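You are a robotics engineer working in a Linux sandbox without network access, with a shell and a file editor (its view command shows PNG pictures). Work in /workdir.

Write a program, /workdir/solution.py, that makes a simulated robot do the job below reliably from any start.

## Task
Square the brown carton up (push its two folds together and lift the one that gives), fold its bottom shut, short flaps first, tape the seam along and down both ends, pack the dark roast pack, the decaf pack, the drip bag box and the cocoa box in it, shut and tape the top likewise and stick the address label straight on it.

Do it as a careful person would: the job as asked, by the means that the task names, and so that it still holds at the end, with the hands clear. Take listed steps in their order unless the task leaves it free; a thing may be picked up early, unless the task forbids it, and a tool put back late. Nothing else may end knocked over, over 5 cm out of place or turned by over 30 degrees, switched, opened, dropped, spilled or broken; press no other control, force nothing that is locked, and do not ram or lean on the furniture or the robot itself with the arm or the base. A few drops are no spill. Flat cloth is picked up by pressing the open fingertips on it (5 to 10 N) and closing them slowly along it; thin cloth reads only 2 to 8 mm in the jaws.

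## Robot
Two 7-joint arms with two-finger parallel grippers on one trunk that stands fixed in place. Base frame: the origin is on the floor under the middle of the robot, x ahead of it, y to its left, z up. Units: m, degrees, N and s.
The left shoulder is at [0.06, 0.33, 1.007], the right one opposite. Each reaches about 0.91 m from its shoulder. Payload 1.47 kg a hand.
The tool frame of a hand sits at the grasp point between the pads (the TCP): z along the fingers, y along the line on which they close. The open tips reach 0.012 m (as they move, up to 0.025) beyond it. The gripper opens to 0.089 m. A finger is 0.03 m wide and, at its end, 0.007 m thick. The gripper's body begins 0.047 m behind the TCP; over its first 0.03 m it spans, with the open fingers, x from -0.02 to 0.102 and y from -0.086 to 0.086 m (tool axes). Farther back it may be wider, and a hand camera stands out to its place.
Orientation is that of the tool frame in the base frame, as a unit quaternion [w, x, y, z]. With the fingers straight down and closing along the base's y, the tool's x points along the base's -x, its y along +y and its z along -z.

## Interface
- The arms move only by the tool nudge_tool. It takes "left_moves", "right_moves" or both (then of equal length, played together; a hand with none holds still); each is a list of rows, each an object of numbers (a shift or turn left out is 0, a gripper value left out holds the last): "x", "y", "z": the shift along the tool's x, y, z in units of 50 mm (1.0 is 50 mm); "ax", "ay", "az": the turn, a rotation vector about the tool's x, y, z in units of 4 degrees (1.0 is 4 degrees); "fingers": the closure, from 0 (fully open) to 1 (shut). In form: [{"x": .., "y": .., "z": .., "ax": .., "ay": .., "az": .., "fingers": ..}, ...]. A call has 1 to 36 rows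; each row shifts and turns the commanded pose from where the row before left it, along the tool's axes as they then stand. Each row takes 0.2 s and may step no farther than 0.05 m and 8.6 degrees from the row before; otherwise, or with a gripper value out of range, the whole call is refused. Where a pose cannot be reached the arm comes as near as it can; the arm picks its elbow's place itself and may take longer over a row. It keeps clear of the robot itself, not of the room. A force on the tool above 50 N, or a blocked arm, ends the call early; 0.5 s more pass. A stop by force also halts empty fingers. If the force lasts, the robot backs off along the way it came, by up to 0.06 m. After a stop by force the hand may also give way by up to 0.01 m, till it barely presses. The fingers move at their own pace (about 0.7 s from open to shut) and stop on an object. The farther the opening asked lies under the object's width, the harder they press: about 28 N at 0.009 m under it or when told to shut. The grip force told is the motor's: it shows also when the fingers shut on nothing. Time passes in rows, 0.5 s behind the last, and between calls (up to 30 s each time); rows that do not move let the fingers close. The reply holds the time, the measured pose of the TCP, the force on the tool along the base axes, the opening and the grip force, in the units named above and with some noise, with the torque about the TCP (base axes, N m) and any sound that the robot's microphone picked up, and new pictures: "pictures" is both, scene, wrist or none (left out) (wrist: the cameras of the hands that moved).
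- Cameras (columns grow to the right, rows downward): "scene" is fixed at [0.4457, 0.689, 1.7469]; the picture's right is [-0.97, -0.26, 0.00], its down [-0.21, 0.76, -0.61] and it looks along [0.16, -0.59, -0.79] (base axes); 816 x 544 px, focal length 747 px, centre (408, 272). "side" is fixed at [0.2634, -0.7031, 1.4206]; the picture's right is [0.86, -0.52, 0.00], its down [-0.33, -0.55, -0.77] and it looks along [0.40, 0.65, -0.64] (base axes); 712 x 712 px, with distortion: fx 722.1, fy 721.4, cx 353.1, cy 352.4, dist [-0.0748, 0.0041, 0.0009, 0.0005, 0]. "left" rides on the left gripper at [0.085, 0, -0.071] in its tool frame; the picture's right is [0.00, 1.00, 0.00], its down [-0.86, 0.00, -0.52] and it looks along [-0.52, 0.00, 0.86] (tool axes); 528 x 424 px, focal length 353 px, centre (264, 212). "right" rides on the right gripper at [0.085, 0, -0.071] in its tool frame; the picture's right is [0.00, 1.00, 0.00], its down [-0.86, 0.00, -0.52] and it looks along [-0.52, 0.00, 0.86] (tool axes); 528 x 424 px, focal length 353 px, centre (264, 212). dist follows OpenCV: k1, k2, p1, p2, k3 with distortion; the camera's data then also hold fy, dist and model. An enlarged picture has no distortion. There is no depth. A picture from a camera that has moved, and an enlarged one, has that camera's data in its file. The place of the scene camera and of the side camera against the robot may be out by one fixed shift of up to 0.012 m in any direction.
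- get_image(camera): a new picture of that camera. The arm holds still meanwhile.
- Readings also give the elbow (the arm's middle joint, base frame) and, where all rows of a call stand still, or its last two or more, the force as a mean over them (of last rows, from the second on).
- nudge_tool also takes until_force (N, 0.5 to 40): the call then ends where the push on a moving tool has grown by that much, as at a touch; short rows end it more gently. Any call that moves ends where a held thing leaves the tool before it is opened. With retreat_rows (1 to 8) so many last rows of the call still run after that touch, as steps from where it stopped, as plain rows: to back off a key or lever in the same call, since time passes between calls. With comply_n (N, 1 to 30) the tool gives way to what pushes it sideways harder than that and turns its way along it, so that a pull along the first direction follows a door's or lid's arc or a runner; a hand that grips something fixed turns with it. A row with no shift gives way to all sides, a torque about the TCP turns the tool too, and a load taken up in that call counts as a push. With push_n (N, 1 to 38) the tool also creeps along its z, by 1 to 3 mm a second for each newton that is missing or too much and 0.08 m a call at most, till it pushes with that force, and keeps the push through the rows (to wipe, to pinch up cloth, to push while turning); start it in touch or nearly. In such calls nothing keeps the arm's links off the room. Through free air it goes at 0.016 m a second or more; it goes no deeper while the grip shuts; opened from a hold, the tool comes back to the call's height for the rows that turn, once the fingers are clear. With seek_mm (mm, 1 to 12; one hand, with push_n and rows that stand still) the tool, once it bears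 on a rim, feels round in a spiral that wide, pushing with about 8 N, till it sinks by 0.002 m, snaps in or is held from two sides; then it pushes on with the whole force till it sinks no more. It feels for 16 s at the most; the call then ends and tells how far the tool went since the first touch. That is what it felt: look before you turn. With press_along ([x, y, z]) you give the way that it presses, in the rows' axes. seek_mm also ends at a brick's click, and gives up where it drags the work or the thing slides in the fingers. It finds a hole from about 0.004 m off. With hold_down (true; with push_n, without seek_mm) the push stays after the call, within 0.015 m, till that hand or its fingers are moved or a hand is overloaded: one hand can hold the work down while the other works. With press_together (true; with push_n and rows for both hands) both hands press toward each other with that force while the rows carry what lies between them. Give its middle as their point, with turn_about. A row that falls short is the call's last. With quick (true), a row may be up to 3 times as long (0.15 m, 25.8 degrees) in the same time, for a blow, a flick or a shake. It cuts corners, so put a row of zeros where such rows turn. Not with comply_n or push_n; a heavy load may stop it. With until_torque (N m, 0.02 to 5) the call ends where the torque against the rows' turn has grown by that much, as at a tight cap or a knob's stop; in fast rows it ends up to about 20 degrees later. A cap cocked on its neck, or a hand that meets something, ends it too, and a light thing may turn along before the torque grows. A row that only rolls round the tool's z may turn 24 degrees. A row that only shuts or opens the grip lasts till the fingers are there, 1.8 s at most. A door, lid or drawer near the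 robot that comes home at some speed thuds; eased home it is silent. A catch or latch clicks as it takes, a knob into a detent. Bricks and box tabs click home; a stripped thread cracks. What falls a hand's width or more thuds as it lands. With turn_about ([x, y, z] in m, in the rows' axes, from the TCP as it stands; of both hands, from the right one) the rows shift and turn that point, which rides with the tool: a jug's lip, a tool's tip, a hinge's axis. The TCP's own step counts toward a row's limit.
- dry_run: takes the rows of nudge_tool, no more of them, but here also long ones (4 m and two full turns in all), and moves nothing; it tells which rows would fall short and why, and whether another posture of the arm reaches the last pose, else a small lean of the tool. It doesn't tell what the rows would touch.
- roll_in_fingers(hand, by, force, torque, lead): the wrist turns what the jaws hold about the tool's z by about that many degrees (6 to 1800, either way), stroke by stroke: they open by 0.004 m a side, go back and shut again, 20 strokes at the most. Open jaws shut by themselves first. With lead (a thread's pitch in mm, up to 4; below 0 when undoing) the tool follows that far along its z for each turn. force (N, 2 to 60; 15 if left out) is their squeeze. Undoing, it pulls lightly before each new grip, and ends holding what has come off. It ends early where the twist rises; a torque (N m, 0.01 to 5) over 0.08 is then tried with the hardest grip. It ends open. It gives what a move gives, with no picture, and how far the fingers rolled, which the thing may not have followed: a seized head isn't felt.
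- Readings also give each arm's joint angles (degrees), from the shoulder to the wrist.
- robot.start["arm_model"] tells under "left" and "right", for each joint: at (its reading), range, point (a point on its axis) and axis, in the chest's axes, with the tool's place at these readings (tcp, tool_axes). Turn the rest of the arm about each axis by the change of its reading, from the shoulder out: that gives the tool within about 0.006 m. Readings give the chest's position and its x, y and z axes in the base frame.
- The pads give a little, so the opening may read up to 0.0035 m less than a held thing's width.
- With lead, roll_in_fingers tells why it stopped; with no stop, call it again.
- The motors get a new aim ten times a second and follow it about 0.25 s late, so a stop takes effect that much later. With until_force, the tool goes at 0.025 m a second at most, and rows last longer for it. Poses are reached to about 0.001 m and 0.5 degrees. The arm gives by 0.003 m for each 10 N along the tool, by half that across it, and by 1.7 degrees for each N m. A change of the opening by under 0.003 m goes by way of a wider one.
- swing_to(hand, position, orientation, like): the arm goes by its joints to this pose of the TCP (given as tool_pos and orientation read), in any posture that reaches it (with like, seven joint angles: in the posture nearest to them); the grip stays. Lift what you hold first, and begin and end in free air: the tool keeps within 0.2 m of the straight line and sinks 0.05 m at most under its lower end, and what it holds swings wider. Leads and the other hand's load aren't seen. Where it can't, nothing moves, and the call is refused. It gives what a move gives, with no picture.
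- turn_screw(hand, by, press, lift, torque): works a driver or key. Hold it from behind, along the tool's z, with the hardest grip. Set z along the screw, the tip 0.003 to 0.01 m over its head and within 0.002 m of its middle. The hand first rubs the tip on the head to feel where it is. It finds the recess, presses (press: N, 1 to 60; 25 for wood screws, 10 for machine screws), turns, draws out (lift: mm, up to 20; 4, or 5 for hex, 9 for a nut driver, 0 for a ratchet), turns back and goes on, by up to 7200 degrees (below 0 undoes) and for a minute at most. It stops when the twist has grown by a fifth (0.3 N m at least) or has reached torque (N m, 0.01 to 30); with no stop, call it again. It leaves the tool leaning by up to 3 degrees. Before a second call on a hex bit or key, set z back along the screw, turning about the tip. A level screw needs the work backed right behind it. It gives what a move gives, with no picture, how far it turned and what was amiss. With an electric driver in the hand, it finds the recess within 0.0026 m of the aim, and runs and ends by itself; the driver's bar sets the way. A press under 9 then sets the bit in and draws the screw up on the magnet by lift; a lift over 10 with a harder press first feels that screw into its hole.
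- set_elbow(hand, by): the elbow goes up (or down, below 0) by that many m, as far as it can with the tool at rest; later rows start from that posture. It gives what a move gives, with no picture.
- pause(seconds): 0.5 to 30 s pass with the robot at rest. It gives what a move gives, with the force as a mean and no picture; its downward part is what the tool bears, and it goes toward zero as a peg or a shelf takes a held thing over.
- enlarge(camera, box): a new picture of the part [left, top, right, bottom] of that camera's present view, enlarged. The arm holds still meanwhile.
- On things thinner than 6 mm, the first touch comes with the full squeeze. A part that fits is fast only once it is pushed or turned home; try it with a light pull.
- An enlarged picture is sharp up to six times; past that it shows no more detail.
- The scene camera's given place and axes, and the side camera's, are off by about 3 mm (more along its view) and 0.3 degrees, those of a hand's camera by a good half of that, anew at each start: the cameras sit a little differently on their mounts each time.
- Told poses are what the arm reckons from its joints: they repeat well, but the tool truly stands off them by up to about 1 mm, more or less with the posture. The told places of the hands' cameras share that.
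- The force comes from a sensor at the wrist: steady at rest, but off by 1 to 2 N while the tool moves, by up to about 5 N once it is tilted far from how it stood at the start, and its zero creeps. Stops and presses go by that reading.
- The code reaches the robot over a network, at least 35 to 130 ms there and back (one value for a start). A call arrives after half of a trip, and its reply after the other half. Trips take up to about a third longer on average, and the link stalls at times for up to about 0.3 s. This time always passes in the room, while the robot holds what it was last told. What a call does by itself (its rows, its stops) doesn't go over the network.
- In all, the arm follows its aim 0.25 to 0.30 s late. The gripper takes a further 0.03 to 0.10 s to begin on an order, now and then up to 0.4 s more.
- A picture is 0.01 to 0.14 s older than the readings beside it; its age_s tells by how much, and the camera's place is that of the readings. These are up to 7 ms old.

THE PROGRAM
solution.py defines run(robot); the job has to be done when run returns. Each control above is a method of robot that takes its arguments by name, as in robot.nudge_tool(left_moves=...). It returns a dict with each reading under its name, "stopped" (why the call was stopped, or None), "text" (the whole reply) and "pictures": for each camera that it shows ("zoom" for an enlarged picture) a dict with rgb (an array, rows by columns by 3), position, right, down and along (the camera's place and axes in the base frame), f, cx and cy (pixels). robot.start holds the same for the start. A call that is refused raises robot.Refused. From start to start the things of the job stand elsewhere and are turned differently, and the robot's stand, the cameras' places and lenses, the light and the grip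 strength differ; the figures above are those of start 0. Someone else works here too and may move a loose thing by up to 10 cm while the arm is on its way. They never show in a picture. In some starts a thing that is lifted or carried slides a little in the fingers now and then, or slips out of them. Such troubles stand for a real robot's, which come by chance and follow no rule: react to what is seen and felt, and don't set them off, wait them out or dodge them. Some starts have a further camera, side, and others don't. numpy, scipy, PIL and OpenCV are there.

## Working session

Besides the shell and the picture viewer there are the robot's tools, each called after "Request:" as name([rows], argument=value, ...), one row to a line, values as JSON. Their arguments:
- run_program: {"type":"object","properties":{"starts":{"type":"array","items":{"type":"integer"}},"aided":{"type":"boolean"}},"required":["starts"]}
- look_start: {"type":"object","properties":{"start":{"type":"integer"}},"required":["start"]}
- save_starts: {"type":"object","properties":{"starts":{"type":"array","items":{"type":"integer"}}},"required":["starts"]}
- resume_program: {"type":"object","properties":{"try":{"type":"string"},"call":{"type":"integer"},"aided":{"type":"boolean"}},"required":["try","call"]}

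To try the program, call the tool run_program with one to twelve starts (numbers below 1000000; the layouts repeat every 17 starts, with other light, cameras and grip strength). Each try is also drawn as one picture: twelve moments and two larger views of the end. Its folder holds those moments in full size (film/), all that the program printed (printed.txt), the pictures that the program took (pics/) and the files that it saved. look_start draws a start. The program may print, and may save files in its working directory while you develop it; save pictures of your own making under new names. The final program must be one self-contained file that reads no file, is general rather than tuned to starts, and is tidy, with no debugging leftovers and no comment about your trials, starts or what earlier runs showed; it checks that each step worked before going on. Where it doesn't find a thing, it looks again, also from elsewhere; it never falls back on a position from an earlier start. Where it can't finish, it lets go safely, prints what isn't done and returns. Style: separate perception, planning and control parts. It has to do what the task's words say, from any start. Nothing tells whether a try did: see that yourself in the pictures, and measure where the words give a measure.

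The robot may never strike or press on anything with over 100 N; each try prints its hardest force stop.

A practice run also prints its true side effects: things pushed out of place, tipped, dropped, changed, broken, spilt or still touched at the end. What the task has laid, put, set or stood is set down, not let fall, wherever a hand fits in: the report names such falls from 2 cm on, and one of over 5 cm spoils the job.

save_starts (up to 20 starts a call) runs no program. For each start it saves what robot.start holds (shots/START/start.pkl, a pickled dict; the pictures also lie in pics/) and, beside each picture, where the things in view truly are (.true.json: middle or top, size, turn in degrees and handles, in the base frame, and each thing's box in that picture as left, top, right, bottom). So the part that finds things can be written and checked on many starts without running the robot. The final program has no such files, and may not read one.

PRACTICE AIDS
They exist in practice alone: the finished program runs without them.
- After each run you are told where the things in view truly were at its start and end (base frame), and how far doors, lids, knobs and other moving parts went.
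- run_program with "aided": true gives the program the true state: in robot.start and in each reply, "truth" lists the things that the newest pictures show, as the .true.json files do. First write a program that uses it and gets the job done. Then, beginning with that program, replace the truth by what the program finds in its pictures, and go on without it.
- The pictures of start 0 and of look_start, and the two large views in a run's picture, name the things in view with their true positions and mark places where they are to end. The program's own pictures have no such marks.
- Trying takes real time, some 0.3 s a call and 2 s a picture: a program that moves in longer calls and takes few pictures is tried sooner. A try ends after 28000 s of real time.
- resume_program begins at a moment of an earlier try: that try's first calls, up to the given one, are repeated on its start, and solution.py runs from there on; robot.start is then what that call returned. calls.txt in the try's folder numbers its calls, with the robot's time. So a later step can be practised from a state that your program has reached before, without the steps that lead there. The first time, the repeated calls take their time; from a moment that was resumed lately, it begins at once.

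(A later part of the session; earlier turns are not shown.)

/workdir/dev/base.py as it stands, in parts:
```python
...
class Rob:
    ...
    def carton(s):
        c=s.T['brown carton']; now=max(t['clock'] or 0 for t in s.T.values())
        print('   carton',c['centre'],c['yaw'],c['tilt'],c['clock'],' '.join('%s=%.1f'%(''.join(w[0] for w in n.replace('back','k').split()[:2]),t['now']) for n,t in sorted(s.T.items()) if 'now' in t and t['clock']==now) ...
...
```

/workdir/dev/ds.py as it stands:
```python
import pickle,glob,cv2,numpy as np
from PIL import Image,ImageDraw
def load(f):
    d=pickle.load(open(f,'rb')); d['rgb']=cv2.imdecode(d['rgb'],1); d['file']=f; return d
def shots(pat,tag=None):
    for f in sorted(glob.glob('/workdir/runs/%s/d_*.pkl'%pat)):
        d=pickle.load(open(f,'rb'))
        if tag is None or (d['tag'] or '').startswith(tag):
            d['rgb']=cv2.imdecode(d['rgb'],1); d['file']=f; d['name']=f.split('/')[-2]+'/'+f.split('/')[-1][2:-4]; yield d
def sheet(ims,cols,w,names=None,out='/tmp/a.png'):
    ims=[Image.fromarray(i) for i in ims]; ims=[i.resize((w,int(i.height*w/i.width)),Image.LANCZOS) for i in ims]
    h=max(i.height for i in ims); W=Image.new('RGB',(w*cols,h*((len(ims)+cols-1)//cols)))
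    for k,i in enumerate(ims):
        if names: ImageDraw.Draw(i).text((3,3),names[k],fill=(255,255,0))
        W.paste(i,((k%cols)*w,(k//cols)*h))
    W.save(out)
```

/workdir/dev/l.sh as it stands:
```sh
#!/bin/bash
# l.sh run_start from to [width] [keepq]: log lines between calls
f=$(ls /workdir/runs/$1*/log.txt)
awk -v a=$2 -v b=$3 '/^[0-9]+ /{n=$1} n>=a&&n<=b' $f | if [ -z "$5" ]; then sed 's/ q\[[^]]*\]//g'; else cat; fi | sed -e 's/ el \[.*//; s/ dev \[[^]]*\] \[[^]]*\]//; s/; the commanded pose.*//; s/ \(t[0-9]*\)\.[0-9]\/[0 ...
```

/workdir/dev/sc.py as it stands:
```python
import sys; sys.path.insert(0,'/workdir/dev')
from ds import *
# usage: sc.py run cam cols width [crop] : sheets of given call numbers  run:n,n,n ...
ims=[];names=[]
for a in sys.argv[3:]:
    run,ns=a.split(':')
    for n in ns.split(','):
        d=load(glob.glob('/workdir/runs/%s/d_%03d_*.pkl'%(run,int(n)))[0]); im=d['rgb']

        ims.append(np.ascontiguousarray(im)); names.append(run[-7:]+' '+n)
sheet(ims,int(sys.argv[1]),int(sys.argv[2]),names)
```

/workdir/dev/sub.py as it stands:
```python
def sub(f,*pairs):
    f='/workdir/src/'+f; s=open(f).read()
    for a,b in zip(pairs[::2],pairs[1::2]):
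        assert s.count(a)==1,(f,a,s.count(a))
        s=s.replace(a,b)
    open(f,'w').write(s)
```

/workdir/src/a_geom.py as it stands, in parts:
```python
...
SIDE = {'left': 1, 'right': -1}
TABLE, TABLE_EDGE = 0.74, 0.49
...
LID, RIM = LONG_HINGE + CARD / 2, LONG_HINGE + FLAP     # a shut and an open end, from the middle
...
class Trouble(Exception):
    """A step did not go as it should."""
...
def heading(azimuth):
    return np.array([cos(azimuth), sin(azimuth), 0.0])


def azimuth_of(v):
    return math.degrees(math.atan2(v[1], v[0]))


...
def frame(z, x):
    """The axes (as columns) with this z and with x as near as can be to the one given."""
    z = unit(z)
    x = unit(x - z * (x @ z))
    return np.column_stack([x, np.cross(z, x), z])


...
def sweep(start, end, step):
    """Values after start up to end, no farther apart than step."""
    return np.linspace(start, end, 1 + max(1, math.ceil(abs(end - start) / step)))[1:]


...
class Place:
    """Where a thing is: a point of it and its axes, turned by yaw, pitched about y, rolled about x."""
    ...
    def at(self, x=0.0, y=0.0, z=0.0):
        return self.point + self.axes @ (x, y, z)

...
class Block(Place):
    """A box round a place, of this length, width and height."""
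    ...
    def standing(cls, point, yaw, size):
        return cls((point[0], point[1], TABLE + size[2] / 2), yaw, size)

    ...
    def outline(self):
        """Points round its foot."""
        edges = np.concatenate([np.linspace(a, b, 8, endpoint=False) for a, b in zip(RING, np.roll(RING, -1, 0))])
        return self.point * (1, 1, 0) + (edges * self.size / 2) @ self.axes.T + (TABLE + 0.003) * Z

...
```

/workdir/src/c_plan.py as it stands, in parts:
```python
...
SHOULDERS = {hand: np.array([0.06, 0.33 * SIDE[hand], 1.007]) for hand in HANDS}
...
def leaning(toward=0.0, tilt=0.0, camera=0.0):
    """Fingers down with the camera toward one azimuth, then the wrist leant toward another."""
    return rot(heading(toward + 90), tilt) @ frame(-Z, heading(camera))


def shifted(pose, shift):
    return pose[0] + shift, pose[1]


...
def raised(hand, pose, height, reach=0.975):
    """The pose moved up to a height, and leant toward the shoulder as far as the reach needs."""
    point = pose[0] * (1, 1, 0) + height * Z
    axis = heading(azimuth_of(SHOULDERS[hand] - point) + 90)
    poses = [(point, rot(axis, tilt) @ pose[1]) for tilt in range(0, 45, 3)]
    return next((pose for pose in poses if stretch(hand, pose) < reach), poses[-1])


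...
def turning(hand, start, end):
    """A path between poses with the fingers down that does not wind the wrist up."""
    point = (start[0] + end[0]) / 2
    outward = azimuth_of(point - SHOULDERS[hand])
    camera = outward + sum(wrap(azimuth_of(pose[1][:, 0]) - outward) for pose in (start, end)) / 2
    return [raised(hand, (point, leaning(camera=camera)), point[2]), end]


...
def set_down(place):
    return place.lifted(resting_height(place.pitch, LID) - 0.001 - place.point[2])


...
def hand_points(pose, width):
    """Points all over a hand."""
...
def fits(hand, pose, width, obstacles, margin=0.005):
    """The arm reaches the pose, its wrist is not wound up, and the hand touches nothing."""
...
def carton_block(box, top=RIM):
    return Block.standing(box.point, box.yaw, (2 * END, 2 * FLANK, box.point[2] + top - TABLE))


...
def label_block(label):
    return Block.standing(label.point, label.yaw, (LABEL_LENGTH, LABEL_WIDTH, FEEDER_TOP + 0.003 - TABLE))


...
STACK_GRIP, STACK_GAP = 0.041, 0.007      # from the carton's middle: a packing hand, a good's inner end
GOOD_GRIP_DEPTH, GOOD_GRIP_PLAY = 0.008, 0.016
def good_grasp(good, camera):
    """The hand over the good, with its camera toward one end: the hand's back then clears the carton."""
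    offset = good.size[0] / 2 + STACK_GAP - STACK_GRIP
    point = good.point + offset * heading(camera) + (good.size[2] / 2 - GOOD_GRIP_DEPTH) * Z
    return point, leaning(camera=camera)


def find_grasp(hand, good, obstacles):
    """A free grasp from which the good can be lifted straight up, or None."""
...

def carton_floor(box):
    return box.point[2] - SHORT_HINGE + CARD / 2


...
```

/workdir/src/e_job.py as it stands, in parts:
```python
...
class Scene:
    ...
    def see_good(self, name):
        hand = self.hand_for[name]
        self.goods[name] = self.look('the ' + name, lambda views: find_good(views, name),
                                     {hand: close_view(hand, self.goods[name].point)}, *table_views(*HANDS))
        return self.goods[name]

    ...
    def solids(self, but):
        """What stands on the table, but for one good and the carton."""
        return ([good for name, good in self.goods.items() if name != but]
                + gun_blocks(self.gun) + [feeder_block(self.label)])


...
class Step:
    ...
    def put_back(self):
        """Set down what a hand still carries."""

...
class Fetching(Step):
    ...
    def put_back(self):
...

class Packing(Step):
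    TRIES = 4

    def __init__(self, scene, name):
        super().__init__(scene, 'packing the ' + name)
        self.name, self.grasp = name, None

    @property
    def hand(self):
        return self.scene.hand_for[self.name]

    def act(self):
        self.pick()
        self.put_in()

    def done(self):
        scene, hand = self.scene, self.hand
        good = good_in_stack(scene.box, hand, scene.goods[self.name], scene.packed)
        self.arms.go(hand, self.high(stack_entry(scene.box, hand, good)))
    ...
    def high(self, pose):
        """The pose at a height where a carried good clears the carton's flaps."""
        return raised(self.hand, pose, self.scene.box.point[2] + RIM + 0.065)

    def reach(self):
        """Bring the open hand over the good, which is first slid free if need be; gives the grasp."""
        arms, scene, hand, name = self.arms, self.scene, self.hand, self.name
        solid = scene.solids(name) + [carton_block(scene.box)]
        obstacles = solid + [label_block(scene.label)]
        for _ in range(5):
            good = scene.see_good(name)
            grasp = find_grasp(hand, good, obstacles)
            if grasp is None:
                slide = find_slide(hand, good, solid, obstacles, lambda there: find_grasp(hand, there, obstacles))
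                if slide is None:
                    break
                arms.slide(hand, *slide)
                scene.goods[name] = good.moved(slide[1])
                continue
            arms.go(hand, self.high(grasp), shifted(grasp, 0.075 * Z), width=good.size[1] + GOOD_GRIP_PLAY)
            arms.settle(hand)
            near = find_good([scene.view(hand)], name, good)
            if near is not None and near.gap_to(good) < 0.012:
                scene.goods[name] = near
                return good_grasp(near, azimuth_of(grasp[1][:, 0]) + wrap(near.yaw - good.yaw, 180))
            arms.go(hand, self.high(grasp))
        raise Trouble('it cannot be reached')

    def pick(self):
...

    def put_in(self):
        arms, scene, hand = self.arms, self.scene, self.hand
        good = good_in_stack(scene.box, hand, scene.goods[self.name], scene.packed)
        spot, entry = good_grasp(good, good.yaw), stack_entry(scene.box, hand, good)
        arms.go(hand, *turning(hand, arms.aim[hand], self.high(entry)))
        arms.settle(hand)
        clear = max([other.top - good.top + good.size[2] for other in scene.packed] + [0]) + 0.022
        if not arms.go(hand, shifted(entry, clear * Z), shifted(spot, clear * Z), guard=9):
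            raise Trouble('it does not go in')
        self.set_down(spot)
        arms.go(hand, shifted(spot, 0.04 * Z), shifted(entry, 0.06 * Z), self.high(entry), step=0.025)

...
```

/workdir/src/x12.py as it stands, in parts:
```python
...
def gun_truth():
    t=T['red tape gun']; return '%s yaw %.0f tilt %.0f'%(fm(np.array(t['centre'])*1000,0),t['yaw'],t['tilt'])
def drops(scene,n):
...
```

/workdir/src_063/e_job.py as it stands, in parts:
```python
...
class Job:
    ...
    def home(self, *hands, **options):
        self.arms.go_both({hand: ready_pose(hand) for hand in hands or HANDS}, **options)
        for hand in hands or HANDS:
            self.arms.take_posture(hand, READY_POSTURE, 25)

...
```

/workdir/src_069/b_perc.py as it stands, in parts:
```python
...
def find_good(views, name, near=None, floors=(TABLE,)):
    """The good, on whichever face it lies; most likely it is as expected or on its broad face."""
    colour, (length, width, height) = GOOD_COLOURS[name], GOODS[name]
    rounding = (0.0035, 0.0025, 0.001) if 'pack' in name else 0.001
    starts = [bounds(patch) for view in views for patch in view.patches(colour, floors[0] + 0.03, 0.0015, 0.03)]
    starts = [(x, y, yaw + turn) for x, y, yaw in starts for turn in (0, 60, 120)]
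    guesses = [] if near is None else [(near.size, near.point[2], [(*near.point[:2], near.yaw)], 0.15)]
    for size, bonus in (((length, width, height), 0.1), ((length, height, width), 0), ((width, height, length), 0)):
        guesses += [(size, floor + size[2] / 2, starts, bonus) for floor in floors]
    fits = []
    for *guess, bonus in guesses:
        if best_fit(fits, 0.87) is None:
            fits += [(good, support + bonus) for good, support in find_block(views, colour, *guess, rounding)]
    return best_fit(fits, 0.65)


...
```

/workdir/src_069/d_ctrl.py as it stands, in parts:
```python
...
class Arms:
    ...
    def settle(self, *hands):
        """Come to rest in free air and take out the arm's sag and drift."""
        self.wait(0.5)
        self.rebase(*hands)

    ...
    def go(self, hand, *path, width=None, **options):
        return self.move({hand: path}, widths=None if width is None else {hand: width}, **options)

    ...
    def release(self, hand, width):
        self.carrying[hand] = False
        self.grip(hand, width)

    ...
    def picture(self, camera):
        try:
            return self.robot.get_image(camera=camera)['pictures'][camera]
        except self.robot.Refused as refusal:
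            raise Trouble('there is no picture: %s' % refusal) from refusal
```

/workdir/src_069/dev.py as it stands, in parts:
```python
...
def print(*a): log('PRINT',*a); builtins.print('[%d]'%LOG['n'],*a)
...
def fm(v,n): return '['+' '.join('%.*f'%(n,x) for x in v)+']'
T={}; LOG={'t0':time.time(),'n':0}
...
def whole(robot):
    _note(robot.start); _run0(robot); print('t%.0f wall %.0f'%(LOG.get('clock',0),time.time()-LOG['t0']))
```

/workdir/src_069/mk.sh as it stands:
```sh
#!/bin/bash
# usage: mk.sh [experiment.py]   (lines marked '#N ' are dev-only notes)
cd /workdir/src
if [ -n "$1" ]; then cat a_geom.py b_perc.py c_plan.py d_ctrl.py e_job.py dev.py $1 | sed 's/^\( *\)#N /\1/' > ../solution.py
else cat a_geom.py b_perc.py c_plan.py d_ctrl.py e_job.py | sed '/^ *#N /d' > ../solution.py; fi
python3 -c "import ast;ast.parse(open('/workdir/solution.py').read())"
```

```bash
cd /workdir && dev/l.sh 071_start29 290 346 170 | grep -v '^[0-9]* *$'; ls runs/071_start29/d_3*
```

```text
290 l[595 -23 1012] F[0.1 0.0 -0.9] w67 
291 l[595 -23 1013] F[-0.1 0.0 -0.3] w67 
292 pic left packing the dark roast pack
 C[674 36 797] y-42 t90 kb=90 fb=90 lb=90 rb=90 rw=90
293 l[452 301 1080] F[0.2 0.1 0.2] w67 
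 > carton top.open
294 l[419 191 1097] F[0.3 0.1 -0.2] w89 | r[420 -267 1099] F[-0.8 1.5 -3.0] w89 
295 pic left carton top.open
296 pic right carton top.open
 fit err top.open [2.3 0.7 0.0] 0.8 skew -1.0/-0.1 [1 -2] sup 0.98
297 l[450 299 1080] F[0.3 0.1 0.1] w89 | r[450 -299 1081] F[-0.8 1.1 -0.8] w89 
 < [612 -38 798] -41.2 skew -1.0 z [0.00 -0.00 1.00] sup 0.98
 done? True
=== STEP packing the decaf pack call 297
 > good decaf pack
298 r[578 -410 1043] F[-0.7 1.2 -1.5] w89 
299 pic right good decaf pack
 < [639 -408 762] 172.6 skew 0.0 z [0.00 0.00 1.00] sup 1.10
300 r[656 -409 851] F[-0.6 0.3 0.6] w71 
302 pic right packing the decaf pack
303 r[658 -410 810] F[-0.6 0.3 0.0] w71 
304 r[657 -410 776] F[-0.6 0.1 0.1] w71 
305 r[657 -410 776] F[-0.5 -0.1 -0.1] w55 
306 r[657 -410 796] F[-0.5 0.0 -1.4] w55 
 MOVED decaf pack [639 -408 762] -> [639 -408 782] yaw -7 tilt 0 since 305
307 r[658 -410 1014] F[-0.7 -0.1 0.0] w0 !! stopped in row 7 (right hand): the held thing left the tool
 MOVED decaf pack [639 -408 782] -> [712 -463 790] yaw -121 tilt 90 since 306
PRINT While packing the decaf pack: it has slipped out of the fingers.
308 pic scene packing the decaf pack
309 l[450 299 1100] F[0.1 -0.3 -0.4] w89 
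310 r[657 -410 1100] F[-0.2 0.0 0.0] w0 
311 l[450 300 1080] F[-0.1 0.1 -0.1] w89 | r[449 -301 1080] F[-1.2 0.7 -0.4] w0 
312 r[629 -52 1014] F[-0.5 0.0 0.0] w0 
313 pic right packing the decaf pack
314 r[450 -300 1080] F[-0.6 0.7 -0.8] w0 
 > carton top.open
315 l[419 192 1098] F[0.0 0.1 -0.4] w89 | r[418 -267 1098] F[-0.5 1.6 -3.0] w89 
316 pic left carton top.open
317 pic right carton top.open
 fit err top.open [2.5 0.5 0.0] 0.7 skew -1.0/-0.1 [1 -2] sup 0.99
318 l[450 301 1080] F[-0.1 0.1 0.2] w89 | r[450 -300 1081] F[-0.7 0.8 0.0] w89 
 < [612 -38 798] -41.3 skew -1.0 z [0.00 -0.00 1.00] sup 0.99
 done? False
PRINT not done: packing the decaf pack
 > good decaf pack
319 r[579 -399 1044] F[-1.1 1.3 -1.2] w89 
320 pic right good decaf pack
 < [715 -465 790] 217.8 skew 0.0 z [0.00 0.00 1.00] sup 0.78
321 r[710 -468 906] F[-0.7 0.2 0.0] w60 
323 pic right packing the decaf pack
324 r[710 -466 866] F[0.1 0.3 -0.1] w60 
325 r[709 -467 832] F[-0.3 0.0 0.4] w60 
326 r[709 -467 832] F[-0.2 0.2 0.6] w44 
327 r[709 -467 852] F[-0.2 0.1 -1.2] w44 
 MOVED decaf pack [713 -463 790] -> [713 -463 810] yaw -97 tilt 90 since 326
328 r[709 -467 1013] F[-0.7 0.3 -0.6] w44 
 MOVED decaf pack [713 -463 810] -> [715 -464 971] yaw 169 tilt 92 since 327
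329 r[629 -54 1015] F[-0.5 -0.1 -1.2] w44 !! thud, thud
 MOVED dark roast pack [569 1 769] -> [277 7 54] yaw 27 tilt 91 since 328
 MOVED decaf pack [715 -464 971] -> [625 -51 973] yaw -118 tilt 90 since 328
 C[340 195 116] y-118 t92 kb=90 fb=90 lb=90 rb=90 rw=90
 MOVED dark roast pack [277 7 54] -> [293 18 53] yaw 44 tilt 90 since 329
 C[348 199 114] y-64 t92 kb=90 fb=90 lb=90 rb=90 rw=90
331 r[643 -65 906] F[0.0 0.4 -1.0] w44 
 MOVED decaf pack [625 -50 973] -> [639 -61 864] yaw 12 tilt 90 since 330
332 r[642 -65 845] F[-0.1 0.2 -1.5] w44 
 MOVED decaf pack [639 -61 864] -> [638 -62 803] yaw 17 tilt 90 since 331
333 r[642 -65 842] F[-0.2 0.0 -0.8] w44 
 MOVED decaf pack [638 -62 803] -> [638 -62 800] yaw 17 tilt 90 since 332
334 r[643 -65 839] F[0.0 0.2 -0.7] w44 
 MOVED decaf pack [638 -62 800] -> [638 -62 797] yaw 17 tilt 90 since 333
335 r[642 -65 836] F[-0.1 0.0 -1.1] w44 
 MOVED decaf pack [638 -62 797] -> [638 -62 794] yaw 17 tilt 90 since 334
336 r[642 -65 833] F[0.0 0.5 -0.9] w44 
 MOVED decaf pack [638 -62 794] -> [638 -62 791] yaw 15 tilt 90 since 335
337 r[643 -65 832] F[-0.8 0.0 3.0] w44 
338 r[643 -65 832] F[-0.3 0.4 0.0] w56 
339 r[629 -53 1013] F[-0.5 0.1 0.0] w56 
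340 r[629 -53 1014] F[0.0 0.2 -0.1] w56 
341 pic right packing the decaf pack
342 r[449 -299 1081] F[-0.5 0.5 -0.8] w56 
 > carton top.open
343 l[419 191 1098] F[0.2 0.1 -0.2] w89 | r[419 -267 1098] F[-0.7 1.6 -2.6] w89 
344 pic left carton top.open
345 pic right carton top.open
PRINT NO FIT top.open sup 0.00
346 l[435 250 1180] F[0.1 -0.1 -0.3] w89 | r[435 -249 1178] F[-1.3 1.2 -2.5] w89 
runs/071_start29/d_302_right.pkl
runs/071_start29/d_308_scene.pkl
runs/071_start29/d_313_right.pkl
runs/071_start29/d_316_left.pkl
runs/071_start29/d_317_right.pkl
runs/071_start29/d_320_right.pkl
runs/071_start29/d_323_right.pkl
runs/071_start29/d_341_right.pkl
runs/071_start29/d_344_left.pkl
runs/071_start29/d_345_right.pkl
runs/071_start29/d_347_left.pkl
runs/071_start29/d_348_right.pkl
runs/071_start29/d_350_left.pkl
runs/071_start29/d_351_right.pkl
runs/071_start29/d_353_left.pkl
runs/071_start29/d_354_right.pkl
runs/071_start29/d_355_scene.pkl
```

```bash
cd /workdir && grep -l . runs/06[2-9]*/printed.txt runs/07*/printed.txt | wc -l; grep -H "While\|not done\|Gave" runs/06[2-79]*/printed.txt runs/071*/printed.txt | grep -v "injected\|fetching" | cut -c6-150
```

```text
79
064_start51/printed.txt:[14] While squaring the carton up: the right hand has met nothing.
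064_start51/printed.txt:[18]    not done: squaring the carton up
064_start52/printed.txt:[282] While packing the cocoa box: the right hand has met nothing.
064_start52/printed.txt:[300]    not done: packing the cocoa box
064_start52/printed.txt:[322] While packing the cocoa box: the right hand has met nothing.
064_start52/printed.txt:[339]    not done: packing the cocoa box
064_start52/printed.txt:[361] While packing the cocoa box: the right hand has met nothing.
064_start52/printed.txt:[379]    not done: packing the cocoa box
064_start52/printed.txt:[390] While packing the cocoa box: it has slipped out of the fingers.
064_start52/printed.txt:[400]    not done: packing the cocoa box
064_start52/printed.txt:[400] Gave up packing the cocoa box: it has not worked in 4 tries.
064_start53/printed.txt:[26] While squaring the carton up: the right hand has met nothing.
064_start53/printed.txt:[30]    not done: squaring the carton up
064_start53/printed.txt:[66] While standing it bottom-up: the hands have not met the carton.
064_start53/printed.txt:[79]    not done: standing it bottom-up
064_start53/printed.txt:[90] While standing it bottom-up: the hands have not met the carton.
064_start53/printed.txt:[103]    not done: standing it bottom-up
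064_start53/printed.txt:[113] While standing it bottom-up: the hands have not met the carton.
064_start53/printed.txt:[126]    not done: standing it bottom-up
064_start53/printed.txt:[126] Gave up standing it bottom-up: it has not worked in 3 tries.
064_start55/printed.txt:[41] While squaring the carton up: a pose is out of reach.
064_start55/printed.txt:[253] While packing the drip bag box: it has slipped out of the fingers.
064_start55/printed.txt:[263]    not done: packing the drip bag box
064_start55/printed.txt:[272] While packing the drip bag box: the left hand has met nothing.
064_start55/printed.txt:[282]    not done: packing the drip bag box
064_start57/printed.txt:[26] While squaring the carton up: the left hand has met nothing.
064_start57/printed.txt:[30]    not done: squaring the carton up
064_start57/printed.txt:[110]    not done: folding its bottom shut
064_start60/printed.txt:[94]    not done: folding its bottom shut
064_start61/printed.txt:[309] While packing the cocoa box: the right hand has met nothing.
064_start61/printed.txt:[326]    not done: packing the cocoa box
064_start61/printed.txt:[348] While packing the cocoa box: the right hand has met nothing.
064_start61/printed.txt:[364]    not done: packing the cocoa box
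064_start61/printed.txt:[374] While packing the cocoa box: it has slipped out of the fingers.
064_start61/printed.txt:[385]    not done: packing the cocoa box
064_start61/printed.txt:[407] While packing the cocoa box: the right hand has met nothing.
064_start61/printed.txt:[424]    not done: packing the cocoa box
064_start61/printed.txt:[424] Gave up packing the cocoa box: it has not worked in 4 tries.
064_start63/printed.txt:[82]    not done: folding its bottom shut
064_start63/printed.txt:[104] While taping its bottom: it has slipped out of the fingers.
064_start63/printed.txt:[118]    not done: taping its bottom
064_start63/printed.txt:[224] While packing the dark roast pack: it has slipped out of the fingers.
064_start63/printed.txt:[234]    not done: packing the dark roast pack
064_start63/printed.txt:[290] While packing the drip bag box: a pose is out of reach.
064_start63/printed.txt:[293] Gave up packing the drip bag box: a pose is out of reach.
064_start66/printed.txt:[14] While squaring the carton up: the right hand has met nothing.
064_start66/printed.txt:[18]    not done: squaring the carton up
064_start66/printed.txt:[290] While packing the cocoa box: the right hand has met nothing.
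064_start66/printed.txt:[307]    not done: packing the cocoa box
064_start66/printed.txt:[329] While packing the cocoa box: the right hand has met nothing.
064_start66/printed.txt:[347]    not done: packing the cocoa box
064_start66/printed.txt:[369] While packing the cocoa box: the right hand has met nothing.
064_start66/printed.txt:[386]    not done: packing the cocoa box
064_start66/printed.txt:[408] While packing the cocoa box: the right hand has met nothing.
064_start66/printed.txt:[426]    not done: packing the cocoa box
064_start66/printed.txt:[426] Gave up packing the cocoa box: it has not worked in 4 tries.
064_start67/printed.txt:[133] While taping its bottom: the tape does not stick.
064_start67/printed.txt:[159]    not done: taping its bottom
064_start67/printed.txt:[198] While taping its bottom: the tape does not stick.
064_start67/printed.txt:[223]    not done: taping its bottom
064_start67/printed.txt:[262] While taping its bottom: the tape does not stick.
064_start67/printed.txt:[287]    not done: taping its bottom
064_start67/printed.txt:[326] While taping its bottom: the tape does not stick.
064_start67/printed.txt:[352]    not done: taping its bottom
064_start67/printed.txt:[352] Gave up taping its bottom: it has not worked in 4 tries.
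065_start69/printed.txt:[349] While taping its top: it has slipped out of the fingers.
065_start69/printed.txt:[369] Gave up taping its top: the tape gun cannot be found.
065_start70/printed.txt:[17] While squaring the carton up: the left hand has met nothing.
065_start70/printed.txt:[21]    not done: squaring the carton up
065_start75/printed.txt:[307] While packing the cocoa box: it has slipped out of the fingers.
065_start75/printed.txt:[318]    not done: packing the cocoa box
065_start80/printed.txt:[271] While packing the drip bag box: the left hand has met nothing.
065_start80/printed.txt:[282]    not done: packing the drip bag box
066_start100/printed.txt:While taping its bottom: it has slipped out of the fingers.
066_start100/printed.txt:While taping its bottom: a pose is out of reach.
066_start100/printed.txt:While taping its bottom: a pose is out of reach.
066_start100/printed.txt:Gave up taping its bottom: a pose is out of reach.
066_start102/printed.txt:While taping its top: it has slipped out of the fingers.
066_start103/printed.txt:While taping its bottom: the tape does not stick.
066_start103/printed.txt:While packing the cocoa box: it has slipped out of the fingers.
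066_start104/printed.txt:While squaring the carton up: the left hand has met nothing.
066_start105/printed.txt:While packing the cocoa box: the right hand has met nothing.
066_start107/printed.txt:While squaring the carton up: the right hand has met nothing.
066_start108/printed.txt:While squaring the carton up: the right hand has met nothing.
066_start109/printed.txt:While packing the cocoa box: the right hand has met nothing.
066_start111/printed.txt:While taping its bottom: the tape does not stick.
066_start111/printed.txt:Gave up taping its bottom: the arm was stopped in row 12 (right hand): the force on the tool passed its limit at 50 N (t
067_start103/printed.txt:[230] While packing the decaf pack: it has slipped out of the fingers.
067_start103/printed.txt:[241]    not done: packing the decaf pack
067_start105/printed.txt:[218] While packing the dark roast pack: it has slipped out of the fingers.
067_start105/printed.txt:[230]    not done: packing the dark roast pack
067_start105/printed.txt:[452] While taping its top: it has slipped out of the fingers.
067_start111/printed.txt:[207] While packing the dark roast pack: the fingers have missed it.
067_start111/printed.txt:[218]    not done: packing the dark roast pack
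067_start111/printed.txt:[429] While taping its top: it has slipped out of the fingers.
067_start111/printed.txt:[450] Gave up putting the tape gun back: the tape gun cannot be found.
069_start18/printed.txt:[115]    not done: taping its bottom
069_start18/printed.txt:[234] While taping its bottom: it has not worked in 4 tries.
069_start18/printed.txt:[242]    not done: taping its bottom
069_start18/printed.txt:[327] While taping its bottom: it has not worked in 4 tries.
069_start18/printed.txt:[335]    not done: taping its bottom
069_start18/printed.txt:[405] While taping its bottom: it has not worked in 4 tries.
069_start18/printed.txt:[413]    not done: taping its bottom
069_start18/printed.txt:[483] While taping its bottom: it has not worked in 4 tries.
069_start18/printed.txt:[491]    not done: taping its bottom
069_start18/printed.txt:[491] Gave up taping its bottom: it has not worked in 5 tries.
069_start19/printed.txt:[133]    not done: taping its bottom
069_start19/printed.txt:[224] While taping its bottom: it has not worked in 4 tries.
069_start19/printed.txt:[232]    not done: taping its bottom
069_start19/printed.txt:[323] While taping its bottom: it has not worked in 4 tries.
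069_start19/printed.txt:[331]    not done: taping its bottom
069_start19/printed.txt:[422] While taping its bottom: it has not worked in 4 tries.
069_start19/printed.txt:[430]    not done: taping its bottom
069_start19/printed.txt:[521] While taping its bottom: it has not worked in 4 tries.
069_start19/printed.txt:[529]    not done: taping its bottom
069_start19/printed.txt:[529] Gave up taping its bottom: it has not worked in 5 tries.
069_start20/printed.txt:[118]    not done: taping its bottom
069_start20/printed.txt:[236] While taping its bottom: it has not worked in 4 tries.
069_start20/printed.txt:[244]    not done: taping its bottom
069_start20/printed.txt:[365] While taping its bottom: it has not worked in 4 tries.
069_start20/printed.txt:[373]    not done: taping its bottom
069_start20/printed.txt:[493] While taping its bottom: it has not worked in 4 tries.
069_start20/printed.txt:[501]    not done: taping its bottom
069_start20/printed.txt:[623] While taping its bottom: it has not worked in 4 tries.
069_start20/printed.txt:[631]    not done: taping its bottom
069_start20/printed.txt:[631] Gave up taping its bottom: it has not worked in 5 tries.
069_start21/printed.txt:[106] While taping its bottom: it has slipped out of the fingers.
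069_start21/printed.txt:[114]    not done: taping its bottom
069_start21/printed.txt:[135]    not done: taping its bottom
069_start21/printed.txt:[241] While taping its bottom: it has not worked in 4 tries.
069_start21/printed.txt:[250]    not done: taping its bottom
069_start21/printed.txt:[360] While taping its bottom: it has not worked in 4 tries.
069_start21/printed.txt:[369]    not done: taping its bottom
069_start21/printed.txt:[615] While packing the decaf pack: it has slipped out of the fingers.
069_start21/printed.txt:[627]    not done: packing the decaf pack
069_start21/printed.txt:[698] While packing the cocoa box: it has slipped out of the fingers.
069_start21/printed.txt:[709]    not done: packing the cocoa box
069_start21/printed.txt:[787]    not done: taping its top
069_start21/printed.txt:[881] While taping its top: it has slipped out of the fingers.
069_start22/printed.txt:[113]    not done: taping its bottom
069_start22/printed.txt:[211] While taping its bottom: it has not worked in 4 tries.
069_start22/printed.txt:[219]    not done: taping its bottom
069_start22/printed.txt:[309] While taping its bottom: it has not worked in 4 tries.
069_start22/printed.txt:[318]    not done: taping its bottom
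069_start22/printed.txt:[370] While letting go: a pose is out of reach.
069_start22/printed.txt:[373] While letting go: a pose is out of reach.
069_start22/printed.txt:[376] While letting go: a pose is out of reach.
069_start22/printed.txt:[376] While taping its bottom: the hands do not come clear.
069_start22/printed.txt:[382] While letting go: the arm was stopped in row 9 (right hand): the force on the tool passed its limit at 50 N (the re
069_start22/printed.txt:[396]    not done: taping its bottom
069_start22/printed.txt:[423] While letting go: a pose is out of reach.
069_start22/printed.txt:[426] While letting go: a pose is out of reach.
069_start22/printed.txt:[429] While letting go: a pose is out of reach.
069_start22/printed.txt:[429] While taping its bottom: the hands do not come clear.
069_start22/printed.txt:[444]    not done: taping its bottom
069_start22/printed.txt:[444] Gave up taping its bottom: it has not worked in 5 tries.
069_start23/printed.txt:[131]    not done: taping its bottom
069_start23/printed.txt:[252] While taping its bottom: it has not worked in 4 tries.
069_start23/printed.txt:[260]    not done: taping its bottom
069_start23/printed.txt:[380] While taping its bottom: it has not worked in 4 tries.
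069_start23/printed.txt:[388]    not done: taping its bottom
069_start23/printed.txt:[509] While taping its bottom: it has not worked in 4 tries.
069_start23/printed.txt:[517]    not done: taping its bottom
069_start23/printed.txt:[639] While taping its bottom: it has not worked in 4 tries.
069_start23/printed.txt:[647]    not done: taping its bottom
069_start23/printed.txt:[647] Gave up taping its bottom: it has not worked in 5 tries.
069_start24/printed.txt:[287] While putting the tape gun back: it has not worked in 4 tries.
069_start24/printed.txt:[598]    not done: taping its top
069_start24/printed.txt:[732] While taping its top: it has not worked in 4 tries.
069_start24/printed.txt:[740]    not done: taping its top
069_start24/printed.txt:[874] While taping its top: it has not worked in 4 tries.
069_start24/printed.txt:[882]    not done: taping its top
069_start24/printed.txt:[1015] While taping its top: it has not worked in 4 tries.
069_start24/printed.txt:[1023]    not done: taping its top
069_start24/printed.txt:[1157] While taping its top: it has not worked in 4 tries.
069_start24/printed.txt:[1165]    not done: taping its top
069_start24/printed.txt:[1165] Gave up taping its top: it has not worked in 5 tries.
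069_start25/printed.txt:[121]    not done: taping its bottom
069_start25/printed.txt:[252]    not done: taping its bottom
069_start25/printed.txt:[391] While packing the dark roast pack: it has slipped out of the fingers.
069_start25/printed.txt:[402]    not done: packing the dark roast pack
069_start25/printed.txt:[492] While packing the cocoa box: it has slipped out of the fingers.
069_start25/printed.txt:[503]    not done: packing the cocoa box
069_start25/printed.txt:[606]    not done: taping its top
069_start25/printed.txt:[653]    not done: taping its top
069_start25/printed.txt:[843]    not done: taping its top
069_start25/printed.txt:[908] While taping its top: it has slipped out of the fingers.
071_start28/printed.txt:[438]    not done: taping its top
071_start28/printed.txt:[500]    not done: taping its top
071_start29/printed.txt:[108]    not done: taping its bottom
071_start29/printed.txt:[307] While packing the decaf pack: it has slipped out of the fingers.
071_start29/printed.txt:[318]    not done: packing the decaf pack
071_start29/printed.txt:[354] Gave up packing the decaf pack: the carton cannot be found.
071_start30/printed.txt:[122]    not done: taping its bottom
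071_start31/printed.txt:[133]    not done: taping its bottom
071_start31/printed.txt:[186]    not done: taping its bottom
071_start31/printed.txt:[310] While taping its bottom: the gun does not roll.
071_start31/printed.txt:[329]    not done: taping its bottom
071_start31/printed.txt:[593]    not done: taping its top
071_start32/printed.txt:[121]    not done: taping its bottom
071_start32/printed.txt:[474]    not done: taping its top
071_start33/printed.txt:[122]    not done: taping its bottom
```

```bash
cd /workdir && python3 dev/sc.py 3 440 071_start29:308,320,323 && echo ok
```

```text
ok
```

View /tmp/a.png

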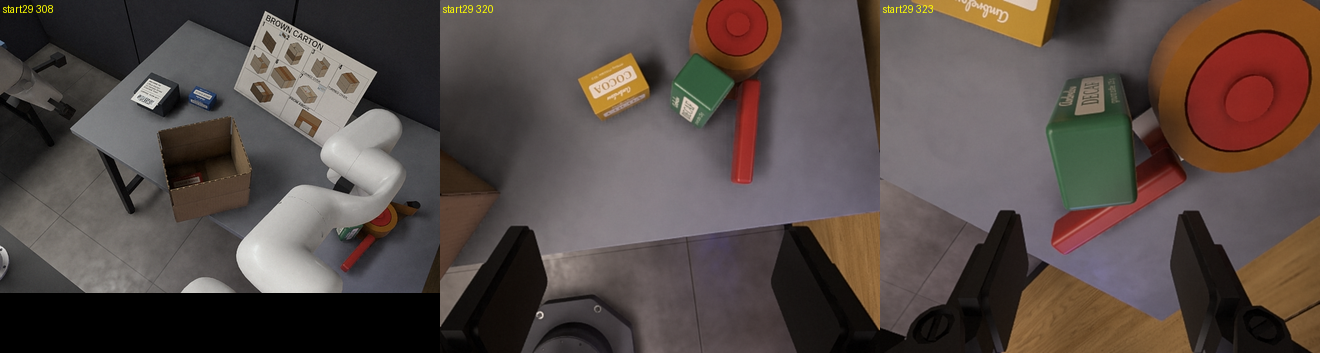

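```bash
cd /workdir && cat > /tmp/p4.py <<'EOF'
from sub import sub
sub('b_perc.py','((width, height, length), 0)','((height, width, length), 0)')
sub('c_plan.py','''    offset = good.size[0] / 2 + STACK_GAP - STACK_GRIP
''','''    offset = max(0, good.size[0] / 2 + STACK_GAP - STACK_GRIP)
''',
'''def carton_floor(box):''','''def on_end(good):
    return good.size[2] > good.size[0]


def find_lay_down(hand, good, obstacles):
    """For a good that is held on end: the nearest free pose in which it is tipped nearly flat, or None."""
    thickness, width, length = good.size
    spots = [np.array([x, y * SIDE[hand], TABLE]) for x in sweep(0.52, 0.82, 0.02) for y in sweep(0.12, 0.54, 0.02)]
    for spot, turn in product(sorted(spots, key=lambda spot: np.linalg.norm(spot - good.point)), (0, -35, 35, -70, 70)):
        lying = Block.standing(spot, azimuth_of(spot - SHOULDERS[hand]) + turn, (length, width, thickness))
        tipped = Place(spot + length / 2 * lying.x, lying.yaw, -65)
        pose = tipped.at(thickness / 2, 0, length - GOOD_GRIP_DEPTH), tipped.axes @ frame(-Z, X)
        if (lying.outline()[:, 0].min() > TABLE_EDGE + 0.01 and min(map(lying.clearance, obstacles)) > 0.015
                and fits(hand, pose, width + GOOD_GRIP_PLAY, obstacles, 0.015) and find_grasp(hand, lying, obstacles)):
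            return pose
    return None


def carton_floor(box):''')
sub('e_job.py','''class Packing(Step):
    TRIES = 4
''','''class Packing(Step):
    TRIES = 5
''','''        self.pick()
        self.put_in()
''','''        self.pick()
        if on_end(self.scene.goods[self.name]):
            self.lay_flat()
        else:
            self.put_in()
''','''        """The pose at a height where a carried good clears the carton's flaps."""
        return raised(self.hand, pose, self.scene.box.point[2] + RIM + 0.065)
''','''        """The pose at a height where the carried good clears the carton's flaps."""
        return raised(self.hand, pose, self.scene.box.point[2] + RIM + 0.022 + self.scene.goods[self.name].size[2])

    def surroundings(self):
        """What is in the way of a good that is slid over the table, and what is in the way of the hand."""
        solid = self.scene.solids(self.name) + [carton_block(self.scene.box)]
        return solid, solid + [label_block(self.scene.label)]
''','''        solid = scene.solids(name) + [carton_block(scene.box)]
        obstacles = solid + [label_block(scene.label)]
        for _ in range(5):
            good = scene.see_good(name)''','''        solid, obstacles = self.surroundings()
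        for _ in range(5):
            good = scene.see_good(name)''',
'''    def put_in(self):''','''    def lay_flat(self):
        """A good that has fallen on its end is too tall for the carton."""
        arms, hand = self.arms, self.hand
        pose = find_lay_down(hand, self.scene.goods[self.name], self.surroundings()[1])
        if pose is None:
            raise Trouble('there is no room to lay it flat')
        over = self.high((pose[0], leaning(camera=azimuth_of(pose[1][:, 0]))))
        arms.go(hand, *turning(hand, arms.aim[hand], over), shifted(pose, 0.12 * Z), shifted(pose, 0.03 * Z))
        arms.settle(hand)
        self.set_down(pose)
        arms.go(hand, shifted(pose, 0.03 * Z), shifted(pose, 0.12 * Z), over)

    def put_in(self):''')
EOF
PYTHONPATH=dev python3 /tmp/p4.py && cat > src/x14.py <<'EOF'
import random
def good_truth(n):
    t=T[n]; return '%s yaw %.0f tilt %.0f'%(fm(np.array(t['centre'])*1000,0),t['yaw'],t['tilt'])
_pa=Packing.act
def stand_up(s):
    arms,hand=s.arms,s.hand; s.pick(); good=s.scene.goods[s.name]; L,W,H=good.size; obs=s.surroundings()[1]
    off=max(0,L/2+STACK_GAP-STACK_GRIP)
    spots=[np.array([x,y*SIDE[hand],TABLE]) for x in sweep(0.50,0.66,0.02) for y in sweep(0.12,0.54,0.02)]; random.shuffle(spots)
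    for spot,turn in product(spots,(0,-25,25)):
        az=azimuth_of(spot-SHOULDERS[hand])+turn; pose=spot+(L/2+off+0.004)*Z,leaning(az+180,84,az)
        pts=hand_points(pose,W+0.016); b=Block.standing(spot+0.015*heading(az),az,(H,W,L))
        if pts[pts[:,0]>TABLE_EDGE-0.01][:,2].min()>TABLE+0.003 and min(map(b.clearance,obs))>0.015 and fits(hand,pose,W+0.016,obs,0.02): break
    else: print('no stand spot'); s.put_back(); return
    over=s.high((pose[0],leaning(camera=az)))
    arms.go(hand,*turning(hand,arms.aim[hand],over),shifted(pose,0.12*Z),shifted(pose,0.02*Z)); arms.go(hand,pose,guard=6); arms.release(hand,W+0.016)
    arms.go(hand,shifted(pose,-0.04*heading(az)),shifted(pose,0.12*Z-0.04*heading(az)),over); arms.home(hand); arms.picture('scene'); print('STOOD',s.name,good_truth(s.name))
def pa(s):
    if not getattr(s,'k',0):
        s.k=1; stand_up(s)
    _pa(s); print('   acted',s.name,good_truth(s.name))
Packing.act=pa
_js=job_steps
def job_steps(scene): return _js(scene)[:11]
def run(robot): whole(robot)
EOF
src/mk.sh && python3 dev/lint.py 2>&1 | grep -v 'unused local\|foreign'; src/mk.sh x14.py
```

```text
UNDEFINED self in top
UNDEFINED depth in top
unused globals ['middle', 'radius', 'run']
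unused attrs []
long lines [1871, 2068] lines 2134
```

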